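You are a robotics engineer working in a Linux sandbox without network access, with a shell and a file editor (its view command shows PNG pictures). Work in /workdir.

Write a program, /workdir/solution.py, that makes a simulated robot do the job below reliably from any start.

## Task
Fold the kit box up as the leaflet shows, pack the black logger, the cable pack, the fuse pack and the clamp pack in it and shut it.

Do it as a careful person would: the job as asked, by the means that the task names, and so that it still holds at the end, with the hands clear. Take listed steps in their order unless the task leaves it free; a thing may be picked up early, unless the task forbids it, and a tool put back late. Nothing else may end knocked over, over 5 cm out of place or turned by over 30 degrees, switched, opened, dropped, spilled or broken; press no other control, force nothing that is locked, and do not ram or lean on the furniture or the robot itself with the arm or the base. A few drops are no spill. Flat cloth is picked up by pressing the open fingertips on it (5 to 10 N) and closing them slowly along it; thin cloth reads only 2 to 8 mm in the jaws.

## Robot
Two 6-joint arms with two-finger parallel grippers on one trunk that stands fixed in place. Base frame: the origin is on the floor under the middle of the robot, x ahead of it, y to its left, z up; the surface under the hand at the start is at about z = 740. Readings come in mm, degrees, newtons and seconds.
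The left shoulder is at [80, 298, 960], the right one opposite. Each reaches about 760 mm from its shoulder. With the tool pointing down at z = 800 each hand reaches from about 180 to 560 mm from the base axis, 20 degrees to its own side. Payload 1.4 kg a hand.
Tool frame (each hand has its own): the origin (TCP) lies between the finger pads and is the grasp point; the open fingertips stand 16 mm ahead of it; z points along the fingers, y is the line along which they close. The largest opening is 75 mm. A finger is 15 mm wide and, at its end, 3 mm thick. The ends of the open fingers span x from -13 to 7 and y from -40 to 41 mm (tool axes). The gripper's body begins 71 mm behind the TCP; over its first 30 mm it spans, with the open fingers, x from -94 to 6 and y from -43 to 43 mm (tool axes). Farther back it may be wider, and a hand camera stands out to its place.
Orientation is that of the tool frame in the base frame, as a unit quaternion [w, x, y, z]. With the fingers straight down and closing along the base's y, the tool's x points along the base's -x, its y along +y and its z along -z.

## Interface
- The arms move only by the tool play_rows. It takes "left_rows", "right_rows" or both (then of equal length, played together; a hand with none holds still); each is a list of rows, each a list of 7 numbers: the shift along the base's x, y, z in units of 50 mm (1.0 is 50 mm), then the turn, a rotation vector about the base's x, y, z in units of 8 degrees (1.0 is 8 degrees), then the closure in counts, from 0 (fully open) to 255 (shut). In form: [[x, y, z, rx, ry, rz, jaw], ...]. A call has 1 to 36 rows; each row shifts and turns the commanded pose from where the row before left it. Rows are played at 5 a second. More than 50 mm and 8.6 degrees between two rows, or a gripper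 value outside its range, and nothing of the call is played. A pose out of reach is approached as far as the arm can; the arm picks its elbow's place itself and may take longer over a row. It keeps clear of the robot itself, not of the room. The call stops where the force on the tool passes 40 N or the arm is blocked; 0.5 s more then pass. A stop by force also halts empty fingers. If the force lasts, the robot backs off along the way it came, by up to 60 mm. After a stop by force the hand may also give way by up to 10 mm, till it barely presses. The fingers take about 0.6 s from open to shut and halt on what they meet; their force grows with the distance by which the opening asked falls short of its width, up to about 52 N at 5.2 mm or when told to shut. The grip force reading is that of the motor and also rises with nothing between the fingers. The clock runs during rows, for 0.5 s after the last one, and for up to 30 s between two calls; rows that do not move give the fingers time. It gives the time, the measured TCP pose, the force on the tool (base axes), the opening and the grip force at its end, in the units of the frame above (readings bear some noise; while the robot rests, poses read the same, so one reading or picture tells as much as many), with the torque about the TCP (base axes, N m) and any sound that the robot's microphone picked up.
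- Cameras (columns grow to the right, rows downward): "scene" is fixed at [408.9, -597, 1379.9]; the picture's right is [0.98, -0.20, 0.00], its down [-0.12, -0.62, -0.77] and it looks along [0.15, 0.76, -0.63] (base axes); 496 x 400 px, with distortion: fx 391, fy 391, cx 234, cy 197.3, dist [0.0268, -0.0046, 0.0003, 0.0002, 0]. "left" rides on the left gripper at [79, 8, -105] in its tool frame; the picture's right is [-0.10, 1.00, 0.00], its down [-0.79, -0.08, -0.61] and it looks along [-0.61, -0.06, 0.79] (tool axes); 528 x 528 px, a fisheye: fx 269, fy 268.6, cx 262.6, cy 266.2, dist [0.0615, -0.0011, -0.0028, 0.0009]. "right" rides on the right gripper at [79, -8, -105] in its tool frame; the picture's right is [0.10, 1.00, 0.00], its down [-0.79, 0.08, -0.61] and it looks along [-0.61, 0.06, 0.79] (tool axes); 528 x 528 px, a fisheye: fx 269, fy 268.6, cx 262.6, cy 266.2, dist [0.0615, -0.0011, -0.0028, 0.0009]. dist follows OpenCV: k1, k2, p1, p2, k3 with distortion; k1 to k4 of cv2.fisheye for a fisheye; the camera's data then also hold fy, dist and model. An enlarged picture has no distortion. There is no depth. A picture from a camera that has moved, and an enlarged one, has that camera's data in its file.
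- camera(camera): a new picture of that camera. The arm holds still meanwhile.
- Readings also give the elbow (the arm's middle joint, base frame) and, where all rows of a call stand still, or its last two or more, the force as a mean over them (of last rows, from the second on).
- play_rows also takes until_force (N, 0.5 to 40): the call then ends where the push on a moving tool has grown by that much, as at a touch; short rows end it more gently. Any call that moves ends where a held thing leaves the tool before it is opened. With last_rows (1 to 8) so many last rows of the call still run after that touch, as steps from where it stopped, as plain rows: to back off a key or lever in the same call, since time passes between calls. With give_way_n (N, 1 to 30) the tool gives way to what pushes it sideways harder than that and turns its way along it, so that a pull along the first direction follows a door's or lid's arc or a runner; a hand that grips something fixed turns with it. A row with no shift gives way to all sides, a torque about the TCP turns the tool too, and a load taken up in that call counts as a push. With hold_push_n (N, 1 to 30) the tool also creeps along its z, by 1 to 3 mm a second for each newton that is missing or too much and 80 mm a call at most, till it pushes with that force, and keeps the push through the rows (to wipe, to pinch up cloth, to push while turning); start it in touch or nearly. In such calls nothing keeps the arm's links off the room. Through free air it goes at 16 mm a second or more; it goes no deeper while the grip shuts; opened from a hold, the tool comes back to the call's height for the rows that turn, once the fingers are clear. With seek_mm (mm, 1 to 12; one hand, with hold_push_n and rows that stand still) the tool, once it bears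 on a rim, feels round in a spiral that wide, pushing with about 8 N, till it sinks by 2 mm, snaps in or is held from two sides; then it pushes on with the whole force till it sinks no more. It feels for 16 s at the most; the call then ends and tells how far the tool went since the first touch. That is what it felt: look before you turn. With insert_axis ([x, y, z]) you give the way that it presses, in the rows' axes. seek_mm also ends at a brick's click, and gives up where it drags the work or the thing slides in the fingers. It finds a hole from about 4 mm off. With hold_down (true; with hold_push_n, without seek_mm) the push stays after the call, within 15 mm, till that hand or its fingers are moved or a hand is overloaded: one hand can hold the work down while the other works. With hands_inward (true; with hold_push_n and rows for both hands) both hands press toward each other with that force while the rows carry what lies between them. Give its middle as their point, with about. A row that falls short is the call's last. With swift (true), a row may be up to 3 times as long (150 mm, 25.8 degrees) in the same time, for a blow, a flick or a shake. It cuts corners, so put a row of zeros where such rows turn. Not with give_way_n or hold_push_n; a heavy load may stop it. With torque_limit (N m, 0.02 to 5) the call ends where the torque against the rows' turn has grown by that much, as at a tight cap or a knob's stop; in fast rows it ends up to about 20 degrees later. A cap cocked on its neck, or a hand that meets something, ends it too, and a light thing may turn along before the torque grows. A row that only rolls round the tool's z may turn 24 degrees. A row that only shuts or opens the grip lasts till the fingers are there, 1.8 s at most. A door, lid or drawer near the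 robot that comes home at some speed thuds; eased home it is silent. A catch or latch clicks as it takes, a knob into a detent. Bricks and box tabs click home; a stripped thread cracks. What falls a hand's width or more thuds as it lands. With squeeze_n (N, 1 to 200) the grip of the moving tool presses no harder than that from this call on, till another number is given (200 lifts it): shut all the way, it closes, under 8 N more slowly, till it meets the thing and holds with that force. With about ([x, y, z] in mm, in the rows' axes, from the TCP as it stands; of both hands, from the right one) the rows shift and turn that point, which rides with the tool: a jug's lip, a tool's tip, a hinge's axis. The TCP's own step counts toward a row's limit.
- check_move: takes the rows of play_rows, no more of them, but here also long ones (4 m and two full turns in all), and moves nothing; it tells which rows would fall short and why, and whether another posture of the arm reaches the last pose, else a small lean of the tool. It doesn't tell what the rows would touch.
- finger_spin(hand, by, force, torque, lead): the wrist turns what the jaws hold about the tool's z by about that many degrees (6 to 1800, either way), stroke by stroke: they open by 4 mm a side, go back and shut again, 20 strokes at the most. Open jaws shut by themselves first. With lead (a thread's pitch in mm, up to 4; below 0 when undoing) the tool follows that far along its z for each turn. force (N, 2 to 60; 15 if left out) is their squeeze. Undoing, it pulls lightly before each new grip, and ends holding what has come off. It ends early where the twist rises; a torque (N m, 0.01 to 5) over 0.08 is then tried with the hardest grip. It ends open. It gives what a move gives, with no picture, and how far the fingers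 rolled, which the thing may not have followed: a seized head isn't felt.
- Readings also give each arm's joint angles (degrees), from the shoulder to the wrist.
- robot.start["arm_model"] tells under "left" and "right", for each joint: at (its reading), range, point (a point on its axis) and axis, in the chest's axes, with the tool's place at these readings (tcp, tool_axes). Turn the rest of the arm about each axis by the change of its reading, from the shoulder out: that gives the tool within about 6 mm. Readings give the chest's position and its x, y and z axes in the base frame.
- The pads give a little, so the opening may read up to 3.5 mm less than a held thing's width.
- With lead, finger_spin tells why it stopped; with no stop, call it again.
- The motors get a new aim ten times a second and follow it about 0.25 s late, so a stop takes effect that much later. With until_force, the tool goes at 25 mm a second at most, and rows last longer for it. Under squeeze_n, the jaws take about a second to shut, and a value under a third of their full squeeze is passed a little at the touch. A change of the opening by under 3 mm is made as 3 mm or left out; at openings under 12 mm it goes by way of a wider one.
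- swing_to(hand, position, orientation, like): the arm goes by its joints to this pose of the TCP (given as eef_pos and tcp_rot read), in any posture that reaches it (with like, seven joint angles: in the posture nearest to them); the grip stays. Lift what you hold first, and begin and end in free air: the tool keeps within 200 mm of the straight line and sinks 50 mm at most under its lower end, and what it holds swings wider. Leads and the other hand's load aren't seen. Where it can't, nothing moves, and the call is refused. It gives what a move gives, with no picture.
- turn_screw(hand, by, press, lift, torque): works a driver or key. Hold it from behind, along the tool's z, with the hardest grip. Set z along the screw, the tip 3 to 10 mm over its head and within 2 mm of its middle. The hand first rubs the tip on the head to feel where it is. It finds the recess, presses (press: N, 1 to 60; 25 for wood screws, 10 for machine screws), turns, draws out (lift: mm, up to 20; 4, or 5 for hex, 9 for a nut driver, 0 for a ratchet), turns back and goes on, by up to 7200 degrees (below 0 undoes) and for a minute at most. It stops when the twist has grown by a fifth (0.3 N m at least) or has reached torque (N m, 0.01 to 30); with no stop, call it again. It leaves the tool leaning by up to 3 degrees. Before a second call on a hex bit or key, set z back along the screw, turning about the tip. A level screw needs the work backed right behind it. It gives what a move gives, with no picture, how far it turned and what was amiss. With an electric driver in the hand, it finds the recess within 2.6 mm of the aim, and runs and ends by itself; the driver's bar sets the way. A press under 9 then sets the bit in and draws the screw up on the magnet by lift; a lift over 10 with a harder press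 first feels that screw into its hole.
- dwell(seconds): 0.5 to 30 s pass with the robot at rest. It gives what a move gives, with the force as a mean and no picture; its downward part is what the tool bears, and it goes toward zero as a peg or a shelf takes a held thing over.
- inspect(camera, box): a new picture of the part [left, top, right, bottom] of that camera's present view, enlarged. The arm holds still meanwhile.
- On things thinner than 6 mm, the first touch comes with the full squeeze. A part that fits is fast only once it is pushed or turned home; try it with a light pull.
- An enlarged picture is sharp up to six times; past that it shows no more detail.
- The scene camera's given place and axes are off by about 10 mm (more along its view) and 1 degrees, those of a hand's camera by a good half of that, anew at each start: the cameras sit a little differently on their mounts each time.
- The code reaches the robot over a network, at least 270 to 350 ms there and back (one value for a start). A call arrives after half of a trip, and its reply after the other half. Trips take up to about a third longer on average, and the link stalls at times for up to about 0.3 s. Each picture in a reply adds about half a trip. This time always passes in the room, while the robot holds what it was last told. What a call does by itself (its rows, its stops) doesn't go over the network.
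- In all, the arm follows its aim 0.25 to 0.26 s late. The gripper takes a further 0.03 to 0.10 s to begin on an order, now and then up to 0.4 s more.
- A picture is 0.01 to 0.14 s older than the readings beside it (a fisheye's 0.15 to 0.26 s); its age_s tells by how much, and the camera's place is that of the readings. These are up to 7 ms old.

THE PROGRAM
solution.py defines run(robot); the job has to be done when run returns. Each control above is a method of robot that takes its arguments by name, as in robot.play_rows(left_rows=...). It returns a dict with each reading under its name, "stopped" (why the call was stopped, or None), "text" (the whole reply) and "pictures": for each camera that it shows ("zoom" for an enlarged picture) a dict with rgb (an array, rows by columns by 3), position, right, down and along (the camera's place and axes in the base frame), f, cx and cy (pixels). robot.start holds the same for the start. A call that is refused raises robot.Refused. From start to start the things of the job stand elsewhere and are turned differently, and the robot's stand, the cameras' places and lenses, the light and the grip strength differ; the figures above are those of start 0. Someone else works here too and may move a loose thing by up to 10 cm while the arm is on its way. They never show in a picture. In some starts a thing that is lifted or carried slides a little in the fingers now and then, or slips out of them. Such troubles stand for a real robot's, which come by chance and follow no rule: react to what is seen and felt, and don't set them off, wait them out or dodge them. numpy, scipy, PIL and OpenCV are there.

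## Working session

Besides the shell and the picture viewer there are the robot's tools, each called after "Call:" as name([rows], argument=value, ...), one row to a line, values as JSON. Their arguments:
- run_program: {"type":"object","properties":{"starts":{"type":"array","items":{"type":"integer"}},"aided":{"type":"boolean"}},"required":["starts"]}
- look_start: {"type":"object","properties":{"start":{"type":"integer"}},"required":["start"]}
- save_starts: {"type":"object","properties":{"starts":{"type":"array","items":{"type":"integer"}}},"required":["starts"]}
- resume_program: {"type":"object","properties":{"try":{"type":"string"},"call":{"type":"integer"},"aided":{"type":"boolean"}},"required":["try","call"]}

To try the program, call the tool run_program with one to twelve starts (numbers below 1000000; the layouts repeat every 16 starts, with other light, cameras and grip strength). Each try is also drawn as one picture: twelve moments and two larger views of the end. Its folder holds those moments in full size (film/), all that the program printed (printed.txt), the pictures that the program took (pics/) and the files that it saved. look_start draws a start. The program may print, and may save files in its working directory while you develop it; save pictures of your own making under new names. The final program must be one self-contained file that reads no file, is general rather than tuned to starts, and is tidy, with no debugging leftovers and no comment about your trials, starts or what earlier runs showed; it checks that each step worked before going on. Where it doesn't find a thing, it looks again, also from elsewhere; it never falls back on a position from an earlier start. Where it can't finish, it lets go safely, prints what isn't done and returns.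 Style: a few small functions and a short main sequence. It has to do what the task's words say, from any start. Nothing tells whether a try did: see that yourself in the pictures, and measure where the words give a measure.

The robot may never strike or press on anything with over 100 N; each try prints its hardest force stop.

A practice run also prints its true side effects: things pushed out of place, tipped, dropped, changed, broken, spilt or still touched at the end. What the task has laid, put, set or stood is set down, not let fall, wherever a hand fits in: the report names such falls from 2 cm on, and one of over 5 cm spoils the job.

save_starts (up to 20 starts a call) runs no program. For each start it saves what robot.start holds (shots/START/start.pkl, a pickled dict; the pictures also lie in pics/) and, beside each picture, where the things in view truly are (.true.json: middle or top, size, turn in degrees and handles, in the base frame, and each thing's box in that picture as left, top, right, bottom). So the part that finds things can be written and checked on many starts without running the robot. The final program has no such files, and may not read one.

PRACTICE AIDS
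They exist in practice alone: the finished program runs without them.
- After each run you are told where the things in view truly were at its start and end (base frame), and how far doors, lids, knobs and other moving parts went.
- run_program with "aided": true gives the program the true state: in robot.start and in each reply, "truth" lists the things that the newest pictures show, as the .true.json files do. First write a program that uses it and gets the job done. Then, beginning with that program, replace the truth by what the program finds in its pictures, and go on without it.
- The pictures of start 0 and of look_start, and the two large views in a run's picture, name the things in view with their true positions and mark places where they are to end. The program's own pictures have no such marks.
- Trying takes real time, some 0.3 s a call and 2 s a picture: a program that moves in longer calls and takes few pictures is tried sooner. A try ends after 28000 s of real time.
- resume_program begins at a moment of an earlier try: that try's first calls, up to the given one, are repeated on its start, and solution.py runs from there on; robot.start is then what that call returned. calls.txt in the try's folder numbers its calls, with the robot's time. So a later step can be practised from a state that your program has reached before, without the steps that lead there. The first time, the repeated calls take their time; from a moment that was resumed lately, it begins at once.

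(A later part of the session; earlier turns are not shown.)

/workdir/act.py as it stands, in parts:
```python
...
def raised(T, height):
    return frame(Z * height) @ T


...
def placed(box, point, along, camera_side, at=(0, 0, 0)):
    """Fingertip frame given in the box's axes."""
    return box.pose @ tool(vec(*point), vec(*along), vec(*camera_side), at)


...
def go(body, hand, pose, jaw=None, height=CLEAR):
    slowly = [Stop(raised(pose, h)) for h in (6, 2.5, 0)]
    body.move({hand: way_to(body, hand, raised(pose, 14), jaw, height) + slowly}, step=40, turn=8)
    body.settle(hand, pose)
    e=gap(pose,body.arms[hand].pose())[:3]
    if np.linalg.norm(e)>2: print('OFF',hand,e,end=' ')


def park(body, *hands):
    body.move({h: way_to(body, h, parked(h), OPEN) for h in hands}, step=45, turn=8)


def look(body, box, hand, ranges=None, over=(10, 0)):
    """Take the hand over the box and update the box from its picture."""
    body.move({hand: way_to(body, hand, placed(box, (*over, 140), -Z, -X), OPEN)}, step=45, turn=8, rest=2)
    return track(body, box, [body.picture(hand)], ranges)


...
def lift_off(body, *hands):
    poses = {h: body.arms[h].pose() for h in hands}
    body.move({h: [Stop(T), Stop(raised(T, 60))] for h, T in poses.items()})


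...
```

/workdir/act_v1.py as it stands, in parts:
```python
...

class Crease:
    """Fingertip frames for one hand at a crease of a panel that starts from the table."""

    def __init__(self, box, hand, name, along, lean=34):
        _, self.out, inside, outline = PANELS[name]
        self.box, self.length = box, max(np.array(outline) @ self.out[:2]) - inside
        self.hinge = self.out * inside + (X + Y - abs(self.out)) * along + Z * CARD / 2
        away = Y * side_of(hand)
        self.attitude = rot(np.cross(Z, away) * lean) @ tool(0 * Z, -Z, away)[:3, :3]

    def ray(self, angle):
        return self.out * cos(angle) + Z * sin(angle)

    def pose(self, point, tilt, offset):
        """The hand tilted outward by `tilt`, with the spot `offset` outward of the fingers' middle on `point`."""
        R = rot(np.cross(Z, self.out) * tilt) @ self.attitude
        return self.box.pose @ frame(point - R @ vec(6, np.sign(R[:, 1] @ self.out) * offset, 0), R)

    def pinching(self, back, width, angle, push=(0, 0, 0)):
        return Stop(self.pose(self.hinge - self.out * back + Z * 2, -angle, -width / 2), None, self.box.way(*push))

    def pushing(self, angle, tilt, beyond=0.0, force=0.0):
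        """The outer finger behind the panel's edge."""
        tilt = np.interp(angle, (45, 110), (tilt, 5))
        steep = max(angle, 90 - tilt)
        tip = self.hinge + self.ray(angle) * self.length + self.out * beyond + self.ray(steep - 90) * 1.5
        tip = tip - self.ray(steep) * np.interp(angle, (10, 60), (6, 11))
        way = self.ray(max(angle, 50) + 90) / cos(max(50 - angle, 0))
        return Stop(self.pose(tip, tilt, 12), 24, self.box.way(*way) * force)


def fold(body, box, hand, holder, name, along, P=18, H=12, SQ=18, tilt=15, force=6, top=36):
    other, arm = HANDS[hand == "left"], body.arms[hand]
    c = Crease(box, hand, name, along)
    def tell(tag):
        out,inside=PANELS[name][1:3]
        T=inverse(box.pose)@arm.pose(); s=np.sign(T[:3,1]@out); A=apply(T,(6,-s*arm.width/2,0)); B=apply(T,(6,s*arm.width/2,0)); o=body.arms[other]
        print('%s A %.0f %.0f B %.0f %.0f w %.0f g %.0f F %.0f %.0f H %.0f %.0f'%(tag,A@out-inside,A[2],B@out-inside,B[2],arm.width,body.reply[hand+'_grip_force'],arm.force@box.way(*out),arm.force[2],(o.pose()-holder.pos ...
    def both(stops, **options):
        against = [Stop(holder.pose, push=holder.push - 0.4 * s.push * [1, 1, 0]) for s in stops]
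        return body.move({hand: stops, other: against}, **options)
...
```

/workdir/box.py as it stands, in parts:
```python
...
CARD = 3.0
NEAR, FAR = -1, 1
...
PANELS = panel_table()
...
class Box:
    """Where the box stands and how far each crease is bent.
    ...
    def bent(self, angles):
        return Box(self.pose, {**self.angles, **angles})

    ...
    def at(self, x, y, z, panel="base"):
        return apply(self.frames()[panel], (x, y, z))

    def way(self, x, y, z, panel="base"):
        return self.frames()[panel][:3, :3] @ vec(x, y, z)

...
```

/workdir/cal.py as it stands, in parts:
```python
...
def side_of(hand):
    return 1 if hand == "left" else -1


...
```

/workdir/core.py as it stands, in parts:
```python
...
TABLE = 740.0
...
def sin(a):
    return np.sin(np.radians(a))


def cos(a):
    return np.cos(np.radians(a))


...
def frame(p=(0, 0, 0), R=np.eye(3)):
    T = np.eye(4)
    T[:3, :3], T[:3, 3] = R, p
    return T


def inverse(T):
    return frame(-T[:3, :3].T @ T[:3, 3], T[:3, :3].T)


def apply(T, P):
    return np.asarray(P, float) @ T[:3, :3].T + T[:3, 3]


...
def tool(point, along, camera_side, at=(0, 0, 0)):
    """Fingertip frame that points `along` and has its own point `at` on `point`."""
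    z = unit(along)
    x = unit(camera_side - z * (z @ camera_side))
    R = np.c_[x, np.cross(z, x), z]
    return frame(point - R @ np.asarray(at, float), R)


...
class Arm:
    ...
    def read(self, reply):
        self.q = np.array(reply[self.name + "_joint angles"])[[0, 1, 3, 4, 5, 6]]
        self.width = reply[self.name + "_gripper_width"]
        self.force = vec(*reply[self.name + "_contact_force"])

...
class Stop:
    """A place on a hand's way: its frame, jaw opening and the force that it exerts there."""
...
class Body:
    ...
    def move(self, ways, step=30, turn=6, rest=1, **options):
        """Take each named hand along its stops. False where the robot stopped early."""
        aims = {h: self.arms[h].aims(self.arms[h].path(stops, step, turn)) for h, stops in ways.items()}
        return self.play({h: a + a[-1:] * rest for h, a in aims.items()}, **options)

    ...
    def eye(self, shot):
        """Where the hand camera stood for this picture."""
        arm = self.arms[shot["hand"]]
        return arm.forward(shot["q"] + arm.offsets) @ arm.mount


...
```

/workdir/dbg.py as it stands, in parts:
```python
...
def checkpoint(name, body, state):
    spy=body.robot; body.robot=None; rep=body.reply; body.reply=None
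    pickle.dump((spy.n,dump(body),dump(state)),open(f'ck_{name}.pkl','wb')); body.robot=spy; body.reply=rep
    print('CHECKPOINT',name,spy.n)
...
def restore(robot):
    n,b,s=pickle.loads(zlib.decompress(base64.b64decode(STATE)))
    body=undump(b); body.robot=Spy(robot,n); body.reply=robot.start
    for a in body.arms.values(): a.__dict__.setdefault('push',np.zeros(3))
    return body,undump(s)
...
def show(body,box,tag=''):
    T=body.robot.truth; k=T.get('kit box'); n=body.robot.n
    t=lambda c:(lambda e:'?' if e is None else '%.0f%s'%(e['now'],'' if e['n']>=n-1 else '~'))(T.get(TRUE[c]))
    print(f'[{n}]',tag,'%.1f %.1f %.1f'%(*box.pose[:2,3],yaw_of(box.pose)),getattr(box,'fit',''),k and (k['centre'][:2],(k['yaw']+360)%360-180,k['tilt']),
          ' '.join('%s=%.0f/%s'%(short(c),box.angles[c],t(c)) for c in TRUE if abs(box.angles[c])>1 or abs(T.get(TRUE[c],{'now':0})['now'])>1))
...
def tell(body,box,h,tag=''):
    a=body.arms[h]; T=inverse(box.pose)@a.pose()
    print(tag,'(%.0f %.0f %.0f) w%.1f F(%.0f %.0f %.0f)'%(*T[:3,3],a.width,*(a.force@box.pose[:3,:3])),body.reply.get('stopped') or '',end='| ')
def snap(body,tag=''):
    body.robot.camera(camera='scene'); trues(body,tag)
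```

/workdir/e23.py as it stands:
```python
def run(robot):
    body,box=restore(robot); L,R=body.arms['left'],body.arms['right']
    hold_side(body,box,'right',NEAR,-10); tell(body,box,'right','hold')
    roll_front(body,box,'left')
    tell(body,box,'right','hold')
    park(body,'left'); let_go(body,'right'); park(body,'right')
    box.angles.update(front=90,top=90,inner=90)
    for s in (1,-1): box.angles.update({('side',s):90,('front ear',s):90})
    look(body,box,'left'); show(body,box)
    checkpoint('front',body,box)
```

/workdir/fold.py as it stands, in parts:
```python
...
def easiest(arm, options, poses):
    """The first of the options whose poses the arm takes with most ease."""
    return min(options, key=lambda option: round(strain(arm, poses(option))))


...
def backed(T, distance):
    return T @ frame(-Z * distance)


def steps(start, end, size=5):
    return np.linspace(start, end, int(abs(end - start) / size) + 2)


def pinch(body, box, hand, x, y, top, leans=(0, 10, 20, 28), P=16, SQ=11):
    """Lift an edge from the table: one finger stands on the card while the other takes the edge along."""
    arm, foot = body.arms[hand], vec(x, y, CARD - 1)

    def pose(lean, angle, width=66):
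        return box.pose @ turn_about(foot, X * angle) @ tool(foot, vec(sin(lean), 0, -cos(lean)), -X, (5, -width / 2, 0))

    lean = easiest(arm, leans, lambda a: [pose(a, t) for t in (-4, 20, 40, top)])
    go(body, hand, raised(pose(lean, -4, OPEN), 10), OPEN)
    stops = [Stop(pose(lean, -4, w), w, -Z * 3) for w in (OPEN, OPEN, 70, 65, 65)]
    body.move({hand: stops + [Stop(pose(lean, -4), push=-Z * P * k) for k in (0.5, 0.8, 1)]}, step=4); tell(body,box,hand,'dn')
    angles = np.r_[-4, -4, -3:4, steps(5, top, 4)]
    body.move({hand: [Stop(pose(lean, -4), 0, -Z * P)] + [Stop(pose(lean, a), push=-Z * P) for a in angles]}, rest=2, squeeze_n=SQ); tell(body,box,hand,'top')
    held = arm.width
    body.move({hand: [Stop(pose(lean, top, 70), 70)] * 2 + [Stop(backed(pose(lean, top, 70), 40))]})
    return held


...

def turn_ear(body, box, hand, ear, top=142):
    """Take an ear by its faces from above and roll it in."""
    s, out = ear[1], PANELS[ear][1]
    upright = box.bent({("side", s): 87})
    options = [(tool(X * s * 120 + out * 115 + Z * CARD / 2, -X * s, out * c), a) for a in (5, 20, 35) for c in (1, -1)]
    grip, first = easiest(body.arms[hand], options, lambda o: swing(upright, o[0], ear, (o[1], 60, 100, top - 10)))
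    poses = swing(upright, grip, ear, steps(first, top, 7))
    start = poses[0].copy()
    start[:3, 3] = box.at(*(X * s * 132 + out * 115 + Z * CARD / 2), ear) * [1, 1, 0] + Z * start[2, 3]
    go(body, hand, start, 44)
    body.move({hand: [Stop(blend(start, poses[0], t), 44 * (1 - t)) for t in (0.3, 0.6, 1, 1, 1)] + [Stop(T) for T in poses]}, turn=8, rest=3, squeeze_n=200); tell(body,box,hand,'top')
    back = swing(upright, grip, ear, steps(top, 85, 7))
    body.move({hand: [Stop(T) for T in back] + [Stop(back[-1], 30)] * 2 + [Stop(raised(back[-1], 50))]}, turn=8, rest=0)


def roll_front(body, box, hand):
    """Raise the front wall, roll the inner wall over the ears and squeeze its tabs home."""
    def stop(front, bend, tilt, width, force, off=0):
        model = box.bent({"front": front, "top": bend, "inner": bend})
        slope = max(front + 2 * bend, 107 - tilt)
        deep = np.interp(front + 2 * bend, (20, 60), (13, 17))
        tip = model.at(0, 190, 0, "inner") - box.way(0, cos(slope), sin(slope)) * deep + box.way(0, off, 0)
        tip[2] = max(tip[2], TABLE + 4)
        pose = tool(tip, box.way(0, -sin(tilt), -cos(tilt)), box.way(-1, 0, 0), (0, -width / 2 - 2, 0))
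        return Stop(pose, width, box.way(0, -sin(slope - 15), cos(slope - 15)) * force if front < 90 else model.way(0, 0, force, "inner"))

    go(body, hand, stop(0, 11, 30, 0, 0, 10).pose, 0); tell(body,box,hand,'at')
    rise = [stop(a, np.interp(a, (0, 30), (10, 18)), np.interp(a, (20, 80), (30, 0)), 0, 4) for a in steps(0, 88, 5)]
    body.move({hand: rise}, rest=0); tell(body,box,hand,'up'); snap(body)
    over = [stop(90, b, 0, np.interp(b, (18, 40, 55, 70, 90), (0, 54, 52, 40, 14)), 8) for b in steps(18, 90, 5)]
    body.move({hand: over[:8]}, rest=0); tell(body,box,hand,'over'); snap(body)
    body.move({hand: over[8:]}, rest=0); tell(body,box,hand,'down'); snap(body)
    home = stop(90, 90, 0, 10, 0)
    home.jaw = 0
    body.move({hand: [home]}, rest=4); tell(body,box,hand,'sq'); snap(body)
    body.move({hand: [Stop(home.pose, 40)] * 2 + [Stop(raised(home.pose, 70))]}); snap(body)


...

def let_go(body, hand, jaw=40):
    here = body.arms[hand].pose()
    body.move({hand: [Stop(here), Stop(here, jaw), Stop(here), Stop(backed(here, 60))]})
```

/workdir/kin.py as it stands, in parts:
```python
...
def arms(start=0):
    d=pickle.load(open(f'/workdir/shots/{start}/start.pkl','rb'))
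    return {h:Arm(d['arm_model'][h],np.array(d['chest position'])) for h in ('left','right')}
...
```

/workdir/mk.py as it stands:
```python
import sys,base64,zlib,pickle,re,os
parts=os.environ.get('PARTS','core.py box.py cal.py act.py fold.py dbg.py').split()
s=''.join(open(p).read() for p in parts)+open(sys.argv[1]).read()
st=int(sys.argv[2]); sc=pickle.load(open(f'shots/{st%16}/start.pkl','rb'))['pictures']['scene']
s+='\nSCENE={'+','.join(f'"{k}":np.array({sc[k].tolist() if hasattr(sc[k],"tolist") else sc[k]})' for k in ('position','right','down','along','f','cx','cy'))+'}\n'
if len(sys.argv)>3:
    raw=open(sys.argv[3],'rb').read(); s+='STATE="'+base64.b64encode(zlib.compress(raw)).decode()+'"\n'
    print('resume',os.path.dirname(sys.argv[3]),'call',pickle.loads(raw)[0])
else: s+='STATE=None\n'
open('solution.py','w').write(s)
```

```bash
cd /workdir && python3 - <<'E'
s=open('fold.py').read()
i=s.index('def roll_front'); j=s.index('def let_go')
s=s[:i]+'''def bear_down(body, hand, stop, forces, within):
    """Press harder and harder until the fingertips have sunk to this stop."""
    for force in forces:
        if body.arms[hand].pose()[2, 3] < stop.pose[2, 3] + within:
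            break
        body.move({hand: [Stop(stop.pose, stop.jaw, -Z * force)]}, rest=2); tell(body,BOX[0],hand,'bear')
    return body.arms[hand].pose()[2, 3] < stop.pose[2, 3] + within
BOX=[0]

def roll_front(body, box, hand):
    """Raise the front wall, roll the inner wall over the ears and squeeze its tabs home."""
    BOX[0]=box
    def stop(y, z, tilt=0, width=0, push=(0, 0)):
        pose = placed(box, (0, y, z), (0, -sin(tilt), -cos(tilt)), -X, (0, -width / 2 - 2, 0))
        return Stop(pose, width, box.way(0, *push))

    def rising(front):
        bend = np.interp(front, (0, 30), (20, 36))
        edge = apply(inverse(box.pose), box.bent({"front": front, "top": 8, "inner": bend - 8}).at(0, 190, 0, "inner"))
        tilt = np.interp(front, (20, 80), (30, 0))
        slope, deep = max(front + bend, 107 - tilt), np.interp(front + bend, (20, 60), (13, 17))
        return stop(edge[1] - deep * cos(slope), max(edge[2] - deep * sin(slope), 4), tilt, 0, (-4 * sin(slope - 15), 4 * cos(slope - 15)))

    go(body, hand, stop(200, 6, 30).pose, 0); tell(body,box,hand,'at')
    body.move({hand: [rising(a) for a in steps(0, 88, 5)]}, rest=0); tell(body,box,hand,'up'); snap(body)
    over = [stop(85 - 35 * sin(a), 54 + 35 * cos(a), 0, min(56, 2 * (a - 30)), (-8 * cos(a), -12 * sin(a))) for a in steps(40, 90, 7)]
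    down = [stop(50 + (50 - z) / 5, z, 0, 54, (2, -11)) for z in steps(50, 16, 4)]
    body.move({hand: over}, rest=0); tell(body,box,hand,'over'); snap(body)
    body.move({hand: down}, rest=2); tell(body,box,hand,'down'); snap(body)
    bear_down(body, hand, down[-1], (16, 21, 26, 31), 12); snap(body)
    shut = [stop(y, 16, 0, w, (0, -4)) for y, w in zip(steps(58, 76, 3), np.linspace(48, 8, 8))]
    body.move({hand: shut + [Stop(shut[-1].pose, 0)]}, rest=5, squeeze_n=200); tell(body,box,hand,'sq'); snap(body)
    here = body.arms[hand].pose()
    body.move({hand: [Stop(here, 40)] * 3 + [Stop(raised(here, 70))]}); snap(body)


def hold_side(body, box, hand, s, y, force=18, lean=30):
    """Keep the box still and one side upright, with a hand that leans away to its own side."""
    away = side_of(hand)

    def pose(angle):
        spot = box.bent({("side", s): angle}).at(s * 132, y, CARD / 2, ("side", s)) * [1, 1, 0] + Z * (TABLE + 26)
        return tool(spot, box.way(0, -sin(lean) * away, -cos(lean)), box.way(0, away, 0))

    go(body, hand, pose(box.angles["side", s]), 40)
    body.move({hand: [Stop(pose(a), w) for a, w in ((82, 26), (88, 12), (91, 0))]}, rest=4, squeeze_n=200)
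    body.move({hand: [Stop(pose(91), push=-Z * force * k) for k in (0.3, 0.6, 1)]})


'''+s[j:]
open('fold.py','w').write(s)
E
python3 mk.py e23.py 13 runs/042_start13/ck_lifted.pkl
python3 - <<'E'
import re
E
```

```text
resume runs/042_start13 call 208
```

Call:
resume_program(try="042_start13", call=208, aided=true)

```text
start 13: the program ran to its end; ended at 594 s after 24 calls; force stops 0; side effects: none; picture: runs/044_start13/film.png
truly, at the start (base frame, mm): kit box middle [443.0, 120.0, 741.0], turned -173.0 degrees; black logger middle [343.0, -296.0, 749.0], turned 59.0 degrees; kit box inside top [443.0, 119.0, 743.0], turned -173.0 degrees; cable pack middle [537.0, -328.0, 749.0], turned 2.0 degrees; fuse pack middle [352.0, 429.0, 748.0], turned 20.0 degrees; clamp pack middle [482.0, 400.0, 749.0], turned -171.0 degrees; kit box right front ear middle [315.0, 218.0, 741.0], turned to -0.0 degrees (shut 90.0, open 0.0); kit box right side middle [328.0, 107.0, 741.0], turned to 0.0 degrees (shut 90.0, open 0.0); kit box right back ear middle [341.0, -3.0, 741.0], turned to 0.0 degrees (shut 90.0, open 0.0); kit box right lid wing middle [364.0, -111.0, 741.0], turned to 0.0 degrees (shut 90.0, open 0.0); kit box front wall middle [430.0, 231.0, 741.0], turned to -0.0 degrees (shut 90.0, open 0.0); kit box wall top middle [427.0, 258.0, 741.0], turned to -0.0 degrees (shut 90.0, open 0.0); kit box inner wall middle [423.0, 286.0, 741.0], turned to -0.0 degrees (shut 90.0, open 0.0); kit box back wall middle [456.0, 10.0, 741.0], turned to -0.0 degrees (shut 90.0, open 0.0); kit box lid middle [468.0, -96.0, 741.0], turned to 0.0 degrees (shut 90.0, open 0.0); kit box lid flap middle [480.0, -196.0, 741.0], turned to 0.0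 degrees (shut 90.0, open 0.0)
truly, at the end (base frame, mm): kit box middle [389.0, 58.0, 741.0], turned 172.0 degrees; black logger middle [341.0, -319.0, 749.0], turned 61.0 degrees; kit box inside top [389.0, 56.0, 743.0], turned 172.0 degrees; cable pack middle [537.0, -328.0, 749.0], turned 2.0 degrees; fuse pack middle [352.0, 429.0, 748.0], turned 20.0 degrees; clamp pack middle [482.0, 400.0, 749.0], turned -171.0 degrees; kit box left side middle [487.0, 44.0, 765.0], turned to 73.2 degrees (shut 90.0, open 0.0); kit box right side middle [291.0, 72.0, 765.0], turned to 72.4 degrees (shut 90.0, open 0.0); kit box left back ear middle [449.0, -44.0, 772.0], turned to 70.0 degrees (shut 90.0, open 0.0); kit box left front ear middle [474.0, 140.0, 773.0], turned to 69.7 degrees (shut 90.0, open 0.0); kit box right back ear middle [304.0, -21.0, 773.0], turned to 76.6 degrees (shut 90.0, open 0.0); kit box right front ear middle [331.0, 157.0, 773.0], turned to 75.7 degrees (shut 90.0, open 0.0); kit box back wall middle [374.0, -52.0, 742.0], turned to 0.1 degrees (shut 90.0, open 0.0); kit box front wall middle [405.0, 168.0, 742.0], turned to 1.7 degrees (shut 90.0, open 0.0); kit box wall top middle [409.0, 195.0, 743.0], turned to 3.7 degrees (shut 90.0, open 0.0); kit box inner wall middle [412.0, 219.0, 756.0], turned to 24.2 degrees (shut 90.0, open 0.0)
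truly, parts that move: kit box right front ear turns from 90 (shut) to 0 (open) degrees: -0 at the start, -0 to 75.8 on the way, 75.7 at the end; kit box right side turns from 90 (shut) to 0 (open) degrees: 0 at the start, 0 to 90.2 on the way, 72.4 at the end; kit box right back ear turns from 90 (shut) to 0 (open) degrees: 0 at the start, 0 to 76.6 on the way, 76.6 at the end; kit box right lid wing turns from 90 (shut) to 0 (open) degrees: 0 at the start, 0 to 0.4 on the way, 0.4 at the end; kit box front wall turns from 90 (shut) to 0 (open) degrees: -0 at the start, -0 to 1.7 on the way, 1.7 at the end; kit box wall top turns from 90 (shut) to 0 (open) degrees: -0 at the start, -1.1 to 3.7 on the way, 3.7 at the end; kit box inner wall turns from 90 (shut) to 0 (open) degrees: -0 at the start, -0 to 24.2 on the way, 24.2 at the end; kit box back wall turns from 90 (shut) to 0 (open) degrees: -0 at the start, -0 to 0.1 on the way, 0.1 at the end
hold (-92 -16 13) w2.1 F(-1 1 16) | at (-2 201 5) w0.1 F(3 1 -2) | up (2 55 79) w0.1 F(-4 1 -0) | [218]  ([389.0, 58.0, 741.0], -8.0, 0) front=2 top=4 inner=24 s-=90 fe-=76 be-=77 s+=73 fe+=70 be+=70
over (-13 78 31) w55.9 F(-1 0 1) | [220]  ([389.0, 58.0, 741.0], -8.0, 0) front=2 top=4 inner=24 s-=90 fe-=76 be-=77 s+=73 fe+=70 be+=70
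down (-12 94 5) w52.9 F(0 -2 8) | [222]  ([389.0, 58.0, 741.0], -8.0, 0) front=2 top=4 inner=24 s-=90 fe-=76 be-=77 s+=73 fe+=70 be+=70
[223]  ([389.0, 58.0, 741.0], -8.0, 0) front=2 top=4 inner=24 s-=90 fe-=76 be-=77 s+=73 fe+=70 be+=70
sq (-9 87 5) w0.0 F(-0 0 -1) | [225]  ([389.0, 58.0, 741.0], -8.0, 0) front=2 top=4 inner=24 s-=90 fe-=76 be-=77 s+=73 fe+=70 be+=70
[227]  ([389.0, 58.0, 741.0], -8.0, 0) front=2 top=4 inner=24 s-=90 fe-=76 be-=77 s+=73 fe+=70 be+=70
hold (-91 -17 14) w2.1 F(-1 1 16) | [232]  384.4 60.8 -7.2 (101, 207) ([389.0, 58.0], -8.0, 0) front=88/2 top=90/4 inner=90/24 s-=75/72 fe-=90/76 be-=79/77 s+=90/73 fe+=90/70 be+=71/70
CHECKPOINT front 232
```

```bash
cd /workdir && cp fold.py fold_v1.py && python3 - <<'E'
s=open('fold.py').read()
i=s.index('def pinch'); j=s.index('def turn_ear')
s=s[:i]+'''class Crease:
    """A level crease as a hand meets it: `u` runs outward from it, `z` upward from the card."""

    SPOTS = {"side": (30, 49.4), "wing": (-232, 41.6), "flap": (0, 42.6), "inner": (-9, 47.4)}

    def __init__(self, box, hand, panel):
        _, out, distance, _ = PANELS[panel]
        spot, self.depth = self.SPOTS[panel if isinstance(panel, str) else panel[0]]
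        self.origin = box.at(*(out * distance + spot * abs(out[[1, 0, 2]]) + Z * CARD))
        self.out = box.way(*out)
        self.home = box.way(*(-X if out[1] else Y * side_of(hand)))

    def way(self, angle):
        return self.out * cos(angle) + Z * sin(angle)

    def jaws(self, point, steep, lean, offset):
        """Jaws across the crease, the hand standing at the angle `steep`, their middle `offset` outward of a point."""
        return tool(self.origin + point + self.way(steep - 90) * offset,
                    -self.way(steep) * cos(lean) - self.home * sin(lean), self.home, (6, 0, 0))


def lever(body, box, hand, panel, top=145, P=25, SQ=18, H=6):
    """Turn a panel up from the table, with one finger standing at its crease and the other at its edge."""
    arm, crease = body.arms[hand], Crease(box, hand, panel)
    force = -Z * P - crease.out * H

    def pose(lean, steep, spare=-2):
        behind = np.interp(steep, (100, 125), (10, 2.5))
        width = behind + crease.depth * cos(box.angles[panel]) + spare
        return crease.jaws(-crease.out * behind - Z, steep, lean, width / 2), width

    lean, top = easiest(arm, [(a, t) for t in (top, top - 10) for a in (10, 20, 30)],
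                        lambda o: [pose(o[0], t)[0] for t in (86, 120, o[1])])
    go(body, hand, raised(pose(lean, 86, 11)[0], 10), pose(lean, 86, 11)[1])
    stops = [Stop(*pose(lean, 86, spare), -Z * 3) for spare in (11, 11, 4, -2, -2)]
    body.move({hand: stops + [Stop(pose(lean, 86)[0], push=-Z * P * k) for k in (0.5, 0.8, 1)]}, step=4); tell(body,box,hand,'dn%d'%lean)
    stops = [Stop(pose(lean, 86)[0], 0, force)] * 3
    stops += [Stop(pose(lean, a)[0], push=force * np.interp(a, (115, 135), (1, 0.6))) for a in np.r_[87:94, steps(95, top, 4)]]
    body.move({hand: stops}, rest=2, squeeze_n=SQ); tell(body,box,hand,'top%d'%top); snap(body)
    held, here = arm.width, arm.pose()
    loose = frame(crease.way(top - 90) * 7 + Z * 2) @ here
    body.move({hand: [Stop(here), Stop(loose, held + 16), Stop(loose), Stop(raised(backed(loose, 25), 30))]})
    return held


def overbend(body, box, hand, panel, top=140):
    """Draw a panel upright between the jaws, then bend it well past upright."""
    crease, start = Crease(box, hand, panel), min(box.angles[panel], 65)
    deep = min(crease.depth * sin(start) - 6, 0.55 * crease.depth)

    def stop(lean, first, angle, clear=0):
        steep = max(angle, np.interp(angle, (start, 70), (first, 90)))
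        width = deep * sin(steep - angle) / cos(steep - angle) + CARD + 2 * clear
        edge = crease.way(angle) * crease.depth + (crease.way(angle - 90) - Z) * CARD / 2
        pose = crease.jaws(edge - crease.way(steep) * deep, steep, lean, clear - width / 2)
        return Stop(pose, width if angle < 88 else 0, -Z * 2)

    how = easiest(body.arms[hand], [(a, first) for first in (80, 90) for a in (10, 25, 35)],
                  lambda o: [stop(*o, t).pose for t in (start, 90, 115, 135)])
    ready = stop(*how, start, 8)
    go(body, hand, ready.pose, ready.jaw)
    body.move({hand: [stop(*how, a) for a in np.r_[start, steps(start, 90, 8)]]}, rest=2, squeeze_n=200); tell(body,box,hand,'sq%d %d'%how)
    body.move({hand: [stop(*how, a) for a in steps(90, top)]}, rest=3); tell(body,box,hand,'top')
    back = [stop(*how, a).pose for a in steps(top, 90, 7)]
    body.move({hand: [Stop(T) for T in back] + [Stop(back[-1], 36)] * 2 + [Stop(backed(back[-1], 50))]})


def flatten(body, box, hand, panel, top=168, P=18):
    """Fold a standing panel nearly flat between a finger on the card and one behind the panel."""
    crease = Crease(box, hand, panel)
    behind = crease.depth + 6

    def stop(lean, steep, width, force=1):
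        return Stop(crease.jaws(-crease.out * behind, steep, lean, width / 2), width, (-Z * P - crease.out * 4) * force)

    lean = easiest(body.arms[hand], (10, 20, 30), lambda a: [stop(a, t, 50).pose for t in (90, 125)])
    go(body, hand, raised(stop(lean, 92, 73).pose, 8), 73)
    stops = [stop(lean, 92, 73, k) for k in (0, 0.5, 1)]
    stops += [stop(lean, a, w) for a, w in zip(steps(92, 122, 4), np.linspace(70, 58, 9))]
    stops += [stop(lean, 124, w) for w in steps(55, 10, 5)]
    body.move({hand: stops}, rest=3, squeeze_n=200); tell(body,box,hand,'flat'); snap(body)
    body.move({hand: [stop(lean, a, w, k) for a, w, k in ((124, 25, 1), (120, 40, 1), (112, 55, 1), (104, 66, 0.5), (98, 70, 0))]})
    lift_off(body, hand)


'''+s[j:]
i=s.index('def roll_front'); j=s.index('def hold_side')
s=s[:i]+'''def front_edge(box, front):
    """Where the inner wall's edge lies while a finger raises the front wall, and the inner wall's slope."""
    bend = np.interp(front, (0, 30), (22, 36))
    model = Box(np.eye(4)).bent({"front": front, "top": bend / 4, "inner": bend * 3 / 4})
    return model.at(0, 190, 0, "inner")[1:], front + bend


def front_stop(box, y, z, tilt, width, finger, push=(0, 0)):
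    """Jaws across the front wall with the tip of the inner (-1) or outer (1) finger at (y, z)."""
    return Stop(placed(box, (0, y, z), (0, -sin(tilt), -cos(tilt)), -X, (0, finger * width / 2, 0)), width, box.way(0, *push))


def raise_front(body, box, hand):
    """Slip a finger under the lifted edge and push the front wall up."""
    def stop(front, force=4):
        (y, z), slope = front_edge(box, front)
        slope = max(slope, 58)
        deep = min(20, (z - 4) / sin(slope))
        return front_stop(box, y - deep * cos(slope), z - deep * sin(slope), 32, 45, 1, (-force * sin(slope), force * cos(slope) / 2))

    go(body, hand, front_stop(box, 194, 6, 32, 45, 1).pose, 45); tell(body,box,hand,'at')
    body.move({hand: [stop(0, 0), stop(0), stop(1, 6), stop(2, 6)] + [stop(a) for a in np.r_[3:12:2, steps(14, 88, 5)]]}); tell(body,box,hand,'up'); snap(body)
    body.move({hand: [Stop(stop(a, 0).pose) for a in (80, 65, 50, 35)] + [Stop(raised(stop(30).pose, 70))]}); snap(body)


def roll_front(body, box, hand):
    """Roll the inner wall over the ears and squeeze its tabs home."""
    BOX[0]=box
    def stop(y, z, width=0, push=(0, 0)):
        return front_stop(box, y + 2, z, 0, width, -1, push)

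    go(body, hand, stop(155, 62).pose, 0, 130); tell(body,box,hand,'at')
    body.move({hand: [stop(y, z, 0, (-4, 0)) for y, z in ((125, 66), (105, 76), (85, 82), (70, 82))]}, step=8, rest=0); tell(body,box,hand,'up'); snap(body)
    over = [stop(85 - 35 * sin(a), 54 + 35 * cos(a), min(56, 2 * (a - 30)), (-8 * cos(a), -12 * sin(a))) for a in steps(40, 90, 7)]
    down = [stop(50 + (50 - z) / 5, z, 54, (2, -11)) for z in steps(50, 16, 4)]
    body.move({hand: over}, rest=0); tell(body,box,hand,'over'); snap(body)
    body.move({hand: down}, rest=2); tell(body,box,hand,'down'); snap(body)
    bear_down(body, hand, down[-1], (16, 21, 26, 31), 12); snap(body)
    shut = [stop(y, 16, w, (0, -4)) for y, w in zip(steps(58, 76, 3), np.linspace(48, 8, 8))]
    body.move({hand: shut + [Stop(shut[-1].pose, 0)]}, rest=5, squeeze_n=200); tell(body,box,hand,'sq'); snap(body)
    here = body.arms[hand].pose()
    body.move({hand: [Stop(here, 40)] * 3 + [Stop(raised(here, 70))]}); snap(body)


'''+s[j:]
open('fold.py','w').write(s)
E
sed -i "s/    roll_front(body,box,'left')/    raise_front(body,box,'left'); roll_front(body,box,'left')/" e23.py
python3 mk.py e23.py 13 runs/042_start13/ck_lifted.pkl
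```

```text
resume runs/042_start13 call 208
```

Call:
resume_program(try="042_start13", call=208, aided=true)

```text
start 13: the program ran to its end; ended at 612 s after 33 calls; force stops 0; side effects: none; picture: runs/045_start13/film.png
truly, at the start (base frame, mm): kit box middle [443.0, 120.0, 741.0], turned -173.0 degrees; black logger middle [343.0, -296.0, 749.0], turned 59.0 degrees; kit box inside top [443.0, 119.0, 743.0], turned -173.0 degrees; cable pack middle [537.0, -328.0, 749.0], turned 2.0 degrees; fuse pack middle [352.0, 429.0, 748.0], turned 20.0 degrees; clamp pack middle [482.0, 400.0, 749.0], turned -171.0 degrees; kit box right front ear middle [315.0, 218.0, 741.0], turned to -0.0 degrees (shut 90.0, open 0.0); kit box right side middle [328.0, 107.0, 741.0], turned to 0.0 degrees (shut 90.0, open 0.0); kit box right back ear middle [341.0, -3.0, 741.0], turned to 0.0 degrees (shut 90.0, open 0.0); kit box right lid wing middle [364.0, -111.0, 741.0], turned to 0.0 degrees (shut 90.0, open 0.0); kit box front wall middle [430.0, 231.0, 741.0], turned to -0.0 degrees (shut 90.0, open 0.0); kit box wall top middle [427.0, 258.0, 741.0], turned to -0.0 degrees (shut 90.0, open 0.0); kit box inner wall middle [423.0, 286.0, 741.0], turned to -0.0 degrees (shut 90.0, open 0.0); kit box back wall middle [456.0, 10.0, 741.0], turned to -0.0 degrees (shut 90.0, open 0.0); kit box lid middle [468.0, -96.0, 741.0], turned to 0.0 degrees (shut 90.0, open 0.0); kit box lid flap middle [480.0, -196.0, 741.0], turned to 0.0 degrees (shut 90.0, open 0.0)
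truly, at the end (base frame, mm): kit box middle [391.0, 55.0, 741.0], turned 171.0 degrees; black logger middle [341.0, -321.0, 749.0], turned 61.0 degrees; kit box inside top [391.0, 54.0, 743.0], turned 171.0 degrees; cable pack middle [537.0, -328.0, 749.0], turned 2.0 degrees; fuse pack middle [352.0, 429.0, 748.0], turned 20.0 degrees; clamp pack middle [482.0, 400.0, 749.0], turned -171.0 degrees; kit box left side middle [489.0, 41.0, 765.0], turned to 73.1 degrees (shut 90.0, open 0.0); kit box right side middle [293.0, 70.0, 765.0], turned to 72.4 degrees (shut 90.0, open 0.0); kit box left front ear middle [477.0, 137.0, 773.0], turned to 69.6 degrees (shut 90.0, open 0.0); kit box right front ear middle [333.0, 155.0, 773.0], turned to 75.7 degrees (shut 90.0, open 0.0); kit box left back ear middle [450.0, -47.0, 772.0], turned to 69.9 degrees (shut 90.0, open 0.0); kit box right back ear middle [305.0, -22.0, 773.0], turned to 76.5 degrees (shut 90.0, open 0.0); kit box front wall middle [408.0, 165.0, 742.0], turned to 0.7 degrees (shut 90.0, open 0.0); kit box back wall middle [375.0, -55.0, 742.0], turned to 0.0 degrees (shut 90.0, open 0.0); kit box wall top middle [412.0, 193.0, 742.0], turned to 4.3 degrees (shut 90.0, open 0.0); kit box inner wall middle [415.0, 217.0, 755.0], turned to 25.4 degrees (shut 90.0, open 0.0)
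truly, parts that move: kit box right front ear turns from 90 (shut) to 0 (open) degrees: -0 at the start, -0 to 75.8 on the way, 75.7 at the end; kit box right side turns from 90 (shut) to 0 (open) degrees: 0 at the start, 0 to 90.4 on the way, 72.4 at the end; kit box right back ear turns from 90 (shut) to 0 (open) degrees: 0 at the start, 0 to 76.6 on the way, 76.5 at the end; kit box right lid wing turns from 90 (shut) to 0 (open) degrees: 0 at the start, 0 to 0.4 on the way, 0.4 at the end; kit box front wall turns from 90 (shut) to 0 (open) degrees: -0 at the start, -0 to 0.7 on the way, 0.7 at the end; kit box wall top turns from 90 (shut) to 0 (open) degrees: -0 at the start, -0 to 4.3 on the way, 4.3 at the end; kit box inner wall turns from 90 (shut) to 0 (open) degrees: -0 at the start, -0 to 25.5 on the way, 25.4 at the end; kit box back wall turns from 90 (shut) to 0 (open) degrees: -0 at the start, -0 to 0.1 on the way, 0 at the end
OFF right [-0.1 -2.3 -0.8] hold (-95 -22 9) w2.1 F(-0 2 16) | at (1 175 18) w44.7 F(-3 -3 1) | up (-4 45 91) w44.7 F(2 1 -1) | [220]  ([386.0, 56.0, 741.0], -8.0, 0) top=4 inner=26 s-=90 fe-=76 be-=76 s+=73 fe+=70 be+=70
[222]  ([386.0, 56.0, 741.0], -8.0, 0) top=4 inner=26 s-=90 fe-=76 be-=76 s+=73 fe+=70 be+=70
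at (-1 157 61) w0.8 F(3 -0 -1) | up (2 57 80) w0.8 F(-4 2 0) | [227]  ([386.0, 56.0, 741.0], -8.0, 0) top=4 inner=26 s-=90 fe-=76 be-=76 s+=73 fe+=70 be+=70
over (-13 78 31) w56.6 F(-0 0 2) | [229]  ([386.0, 56.0, 741.0], -8.0, 0) top=4 inner=26 s-=90 fe-=76 be-=76 s+=73 fe+=70 be+=70
down (-13 93 5) w53.5 F(-0 -1 11) | [231]  ([386.0, 56.0, 741.0], -8.0, 0) top=4 inner=25 s-=90 fe-=76 be-=76 s+=73 fe+=70 be+=70
[232]  ([386.0, 56.0, 741.0], -8.0, 0) top=4 inner=25 s-=90 fe-=76 be-=76 s+=73 fe+=70 be+=70
sq (-9 87 5) w0.0 F(0 0 -2) | [234]  ([386.0, 56.0, 741.0], -8.0, 0) top=4 inner=25 s-=90 fe-=76 be-=76 s+=73 fe+=70 be+=70
[236]  ([386.0, 56.0, 741.0], -8.0, 0) top=4 inner=25 s-=90 fe-=76 be-=76 s+=73 fe+=70 be+=70
hold (-94 -23 8) w2.1 F(-0 1 14) | [241]  386.0 58.0 -7.6 (95, 202) ([391.0, 55.0], -9.0, 0) front=88/1 top=90/4 inner=90/25 s-=75/72 fe-=90/76 be-=79/76 s+=90/73 fe+=90/70 be+=71/70
CHECKPOINT front 241
```

```bash
cd /workdir && python3 - <<'E'
s=open('fold.py').read()
i=s.index('def front_edge'); j=s.index('def front_stop')
s=s[:i]+s[j:]
i=s.index('def raise_front'); j=s.index('def roll_front')
s=s[:i]+'''def raise_front(body, box, hand):
    """Slip a finger under the lifted edge and push the front wall up."""
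    def stop(angle, radius=76, force=4):
        return front_stop(box, 86.5 + radius * cos(angle), 4 + radius * sin(angle), 32, 45, 1,
                          (-force, force * cos(angle) / 4))

    go(body, hand, stop(1, 108).pose, 45); tell(body,box,hand,'at')
    body.move({hand: [stop(0, r, f) for r, f in ((100, 0), (92, 2), (85, 4), (80, 5), (80, 5))]}, rest=0); tell(body,box,hand,'in'); snap(body)
    body.move({hand: [stop(a) for a in np.r_[2:12:2, steps(14, 92, 6)]]}); tell(body,box,hand,'up'); snap(body)
    body.move({hand: [stop(a, 80, 0) for a in (80, 65, 50)] + [Stop(raised(stop(40, 100).pose, 70))]}); snap(body)


'''+s[j:]
s=s.replace("stop(155, 62).pose, 0, 130)","stop(162, 62).pose, 0, 130)")
s=s.replace("+ Z * (TABLE + 26)","+ Z * (TABLE + 11)")
s=s.replace("box.bent({(\"side\", s): angle}).at(s * 132, y, CARD / 2, (\"side\", s))","box.bent({(\"side\", s): angle}).at(s * 118, y, CARD / 2, (\"side\", s))")
open('fold.py','w').write(s)
E
cat > e23.py <<'E'
def run(robot):
    body,box=restore(robot); L,R=body.arms['left'],body.arms['right']
    hold_side(body,box,'right',NEAR,-10); tell(body,box,'right','hold'); print(body.reply['right_grip_force'])
    box.angles['side',NEAR]=90
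    look(body,box,'left',over=(10,130)); show(body,box)
    raise_front(body,box,'left')
    if body.robot.truth['front wall']['now']<20: return
    checkpoint('raised',body,box)
    roll_front(body,box,'left')
    tell(body,box,'right','hold')
    park(body,'left'); let_go(body,'right'); park(body,'right')
    box.angles.update(front=90,top=90,inner=90)
    for s in (1,-1): box.angles.update({('side',s):90,('front ear',s):90})
    look(body,box,'left'); show(body,box)
    checkpoint('front',body,box)
E
python3 mk.py e23.py 13 runs/042_start13/ck_lifted.pkl
```

```text
resume runs/042_start13 call 208
```

Call:
resume_program(try="042_start13", call=208, aided=true)

```text
start 13: the program ran to its end; ended at 623 s after 41 calls; force stops 0; side effects: none; picture: runs/046_start13/film.png
truly, at the start (base frame, mm): kit box middle [443.0, 120.0, 741.0], turned -173.0 degrees; black logger middle [343.0, -296.0, 749.0], turned 59.0 degrees; kit box inside top [443.0, 119.0, 743.0], turned -173.0 degrees; cable pack middle [537.0, -328.0, 749.0], turned 2.0 degrees; fuse pack middle [352.0, 429.0, 748.0], turned 20.0 degrees; clamp pack middle [482.0, 400.0, 749.0], turned -171.0 degrees; kit box right front ear middle [315.0, 218.0, 741.0], turned to -0.0 degrees (shut 90.0, open 0.0); kit box right side middle [328.0, 107.0, 741.0], turned to 0.0 degrees (shut 90.0, open 0.0); kit box right back ear middle [341.0, -3.0, 741.0], turned to 0.0 degrees (shut 90.0, open 0.0); kit box right lid wing middle [364.0, -111.0, 741.0], turned to 0.0 degrees (shut 90.0, open 0.0); kit box front wall middle [430.0, 231.0, 741.0], turned to -0.0 degrees (shut 90.0, open 0.0); kit box wall top middle [427.0, 258.0, 741.0], turned to -0.0 degrees (shut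 90.0, open 0.0); kit box inner wall middle [423.0, 286.0, 741.0], turned to -0.0 degrees (shut 90.0, open 0.0); kit box back wall middle [456.0, 10.0, 741.0], turned to -0.0 degrees (shut 90.0, open 0.0); kit box lid middle [468.0, -96.0, 741.0], turned to 0.0 degrees (shut 90.0, open 0.0); kit box lid flap middle [480.0, -196.0, 741.0], turned to 0.0 degrees (shut 90.0, open 0.0)
truly, at the end (base frame, mm): kit box middle [398.0, 58.0, 741.0], turned 171.0 degrees; black logger middle [342.0, -318.0, 749.0], turned 60.0 degrees; kit box inside top [398.0, 56.0, 743.0], turned 171.0 degrees; cable pack middle [537.0, -328.0, 749.0], turned 2.0 degrees; fuse pack middle [352.0, 429.0, 748.0], turned 20.0 degrees; clamp pack middle [482.0, 400.0, 749.0], turned -171.0 degrees; kit box inner wall middle [416.0, 167.0, 807.0], turned to 58.2 degrees (shut 90.0, open 0.0); kit box right side middle [300.0, 74.0, 765.0], turned to 72.4 degrees (shut 90.0, open 0.0); kit box wall top middle [417.0, 175.0, 783.0], turned to 5.2 degrees (shut 90.0, open 0.0); kit box right front ear middle [342.0, 158.0, 774.0], turned to 77.8 degrees (shut 90.0, open 0.0); kit box left side middle [495.0, 42.0, 765.0], turned to 73.4 degrees (shut 90.0, open 0.0); kit box front wall middle [415.0, 158.0, 761.0], turned to 51.4 degrees (shut 90.0, open 0.0); kit box right back ear middle [311.0, -19.0, 773.0], turned to 76.5 degrees (shut 90.0, open 0.0); kit box left front ear middle [483.0, 136.0, 773.0], turned to 74.7 degrees (shut 90.0, open 0.0); kit box left back ear middle [456.0, -46.0, 772.0], turned to 70.0 degrees (shut 90.0, open 0.0); kit box back wall middle [380.0, -52.0, 741.0], turned to 0.0 degrees (shut 90.0, open 0.0)
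truly, parts that move: kit box right front ear turns from 90 (shut) to 0 (open) degrees: -0 at the start, -0 to 136 on the way, 77.8 at the end; kit box right side turns from 90 (shut) to 0 (open) degrees: 0 at the start, 0 to 91.7 on the way, 72.4 at the end; kit box right back ear turns from 90 (shut) to 0 (open) degrees: 0 at the start, 0 to 76.6 on the way, 76.5 at the end; kit box right lid wing turns from 90 (shut) to 0 (open) degrees: 0 at the start, 0 to 0.4 on the way, 0.4 at the end; kit box front wall turns from 90 (shut) to 0 (open) degrees: -0 at the start, -0 to 92 on the way, 51.4 at the end; kit box wall top turns from 90 (shut) to 0 (open) degrees: -0 at the start, -2.8 to 19.9 on the way, 5.2 at the end; kit box inner wall turns from 90 (shut) to 0 (open) degrees: -0 at the start, -0 to 107.1 on the way, 58.2 at the end; kit box back wall turns from 90 (shut) to 0 (open) degrees: -0 at the start, -0.1 to 0.2 on the way, 0 at the end
hold (-91 -12 8) w2.9 F(-1 1 18) | 6.3
[213]  386.1 66.1 -7.0 (106, 184) ([390.0, 61.0], -7.0, 0) inner=24/21 s-=90/90 fe-=76/76 be-=79/77 s+=74/74 fe+=72/70 be+=71/70
at (-0 176 19) w44.8 F(3 1 -2) | in (-4 143 19) w44.9 F(1 3 -0) | [220]  ([390.0, 61.0, 741.0], -8.0, 0) front=2 top=4 inner=31 s-=90 fe-=76 be-=77 s+=74 fe+=70 be+=70
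up (-2 60 90) w44.9 F(1 3 -0) | [222]  ([391.0, 58.0, 741.0], -9.0, 0) front=84 top=6 inner=31 s-=89 fe-=89 be-=77 s+=68 fe+=87 be+=70
[224]  ([391.0, 58.0, 741.0], -9.0, 0) front=41 top=1 inner=23 s-=89 fe-=85 be-=77 s+=68 fe+=70 be+=70
CHECKPOINT raised 224
OFF left [-2.3 -0.4 -0.1] at (-2 163 62) w0.0 F(-1 1 1) | up (-1 66 83) w0.0 F(-4 3 0) | [231]  ([391.0, 58.0, 741.0], -9.0, 0) front=90 top=7 inner=33 s-=89 fe-=90 be-=77 s+=67 fe+=96 be+=70
over (0 66 65) w56.1 F(-0 -1 18) | [233]  ([391.0, 58.0, 741.0], -9.0, 0) front=91 top=15 inner=65 s-=89 fe-=109 be-=77 s+=74 fe+=107 be+=70
down (-3 66 47) w53.5 F(-1 -1 26) | [235]  ([391.0, 58.0, 741.0], -9.0, 0) front=92 top=16 inner=80 s-=89 fe-=117 be-=77 s+=81 fe+=111 be+=70
bear (-3 65 41) w53.3 F(-1 0 28) | bear (-5 65 38) w53.3 F(-1 -0 31) | bear (-5 65 37) w53.3 F(-1 -0 34) | TEXT 239 ['stopped in row 4 (left hand): the arm was blocked; the commanded pose is now the measured one'] []
bear (-1 64 44) w53.1 F(0 1 8) stopped in row 4 (left hand): the arm was blocked; the commanded pose is now the measured one| [240]  ([391.0, 58.0, 741.0], -9.0, 0) front=91 top=20 inner=82 s-=91 fe-=135 be-=77 s+=85 fe+=107 be+=70
sq (-0 72 50) w25.2 F(-2 4 21) | [242]  ([392.0, 59.0, 741.0], -9.0, 0) front=91 top=-3 inner=107 s-=92 fe-=131 be-=77 s+=82 fe+=97 be+=70
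[244]  ([392.0, 59.0, 741.0], -9.0, 0) front=52 top=5 inner=58 s-=90 fe-=88 be-=77 s+=74 fe+=75 be+=70
hold (-90 -11 10) w2.9 F(-1 0 2) | [249]  393.7 62.0 -8.7 (104, 210) ([398.0, 58.0], -9.0, 0) front=90/51 top=90/5 inner=90/58 s-=74/72 fe-=90/78 be-=79/76 s+=75/73 fe+=90/75 be+=71/70
CHECKPOINT front 249
```

```bash
cd /workdir && cat > e24.py <<'E'
def run(robot):
    body,box=restore(robot); L,R=body.arms['left'],body.arms['right']
    look(body,box,'left'); show(body,box)
    for s in (FAR,NEAR):
        p=('side',s); over=(0,0) if s==FAR else (-50,0)
        for i in range(5):
            if box.angles[p]>68: break
            if box.angles[p]<36:
                held=lever(body,box,'left',p)
                if held>30: box.angles[p]+=22
            else:
                overbend(body,box,'left',p); box.angles[p]=73
            look(body,box,'left',{p:(0,90)},over); show(body,box)
        if box.angles[p]<68: return
        if s==FAR: checkpoint('far',body,box)
        flatten(body,box,'left',p); box.angles[p]=88
        look(body,box,'left',{p:(60,110)},over); show(body,box)
    checkpoint('sides',body,box)
E
python3 mk.py e24.py 13 runs/028_start13/ck_placed.pkl
```

```text
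resume runs/028_start13 call 69
```

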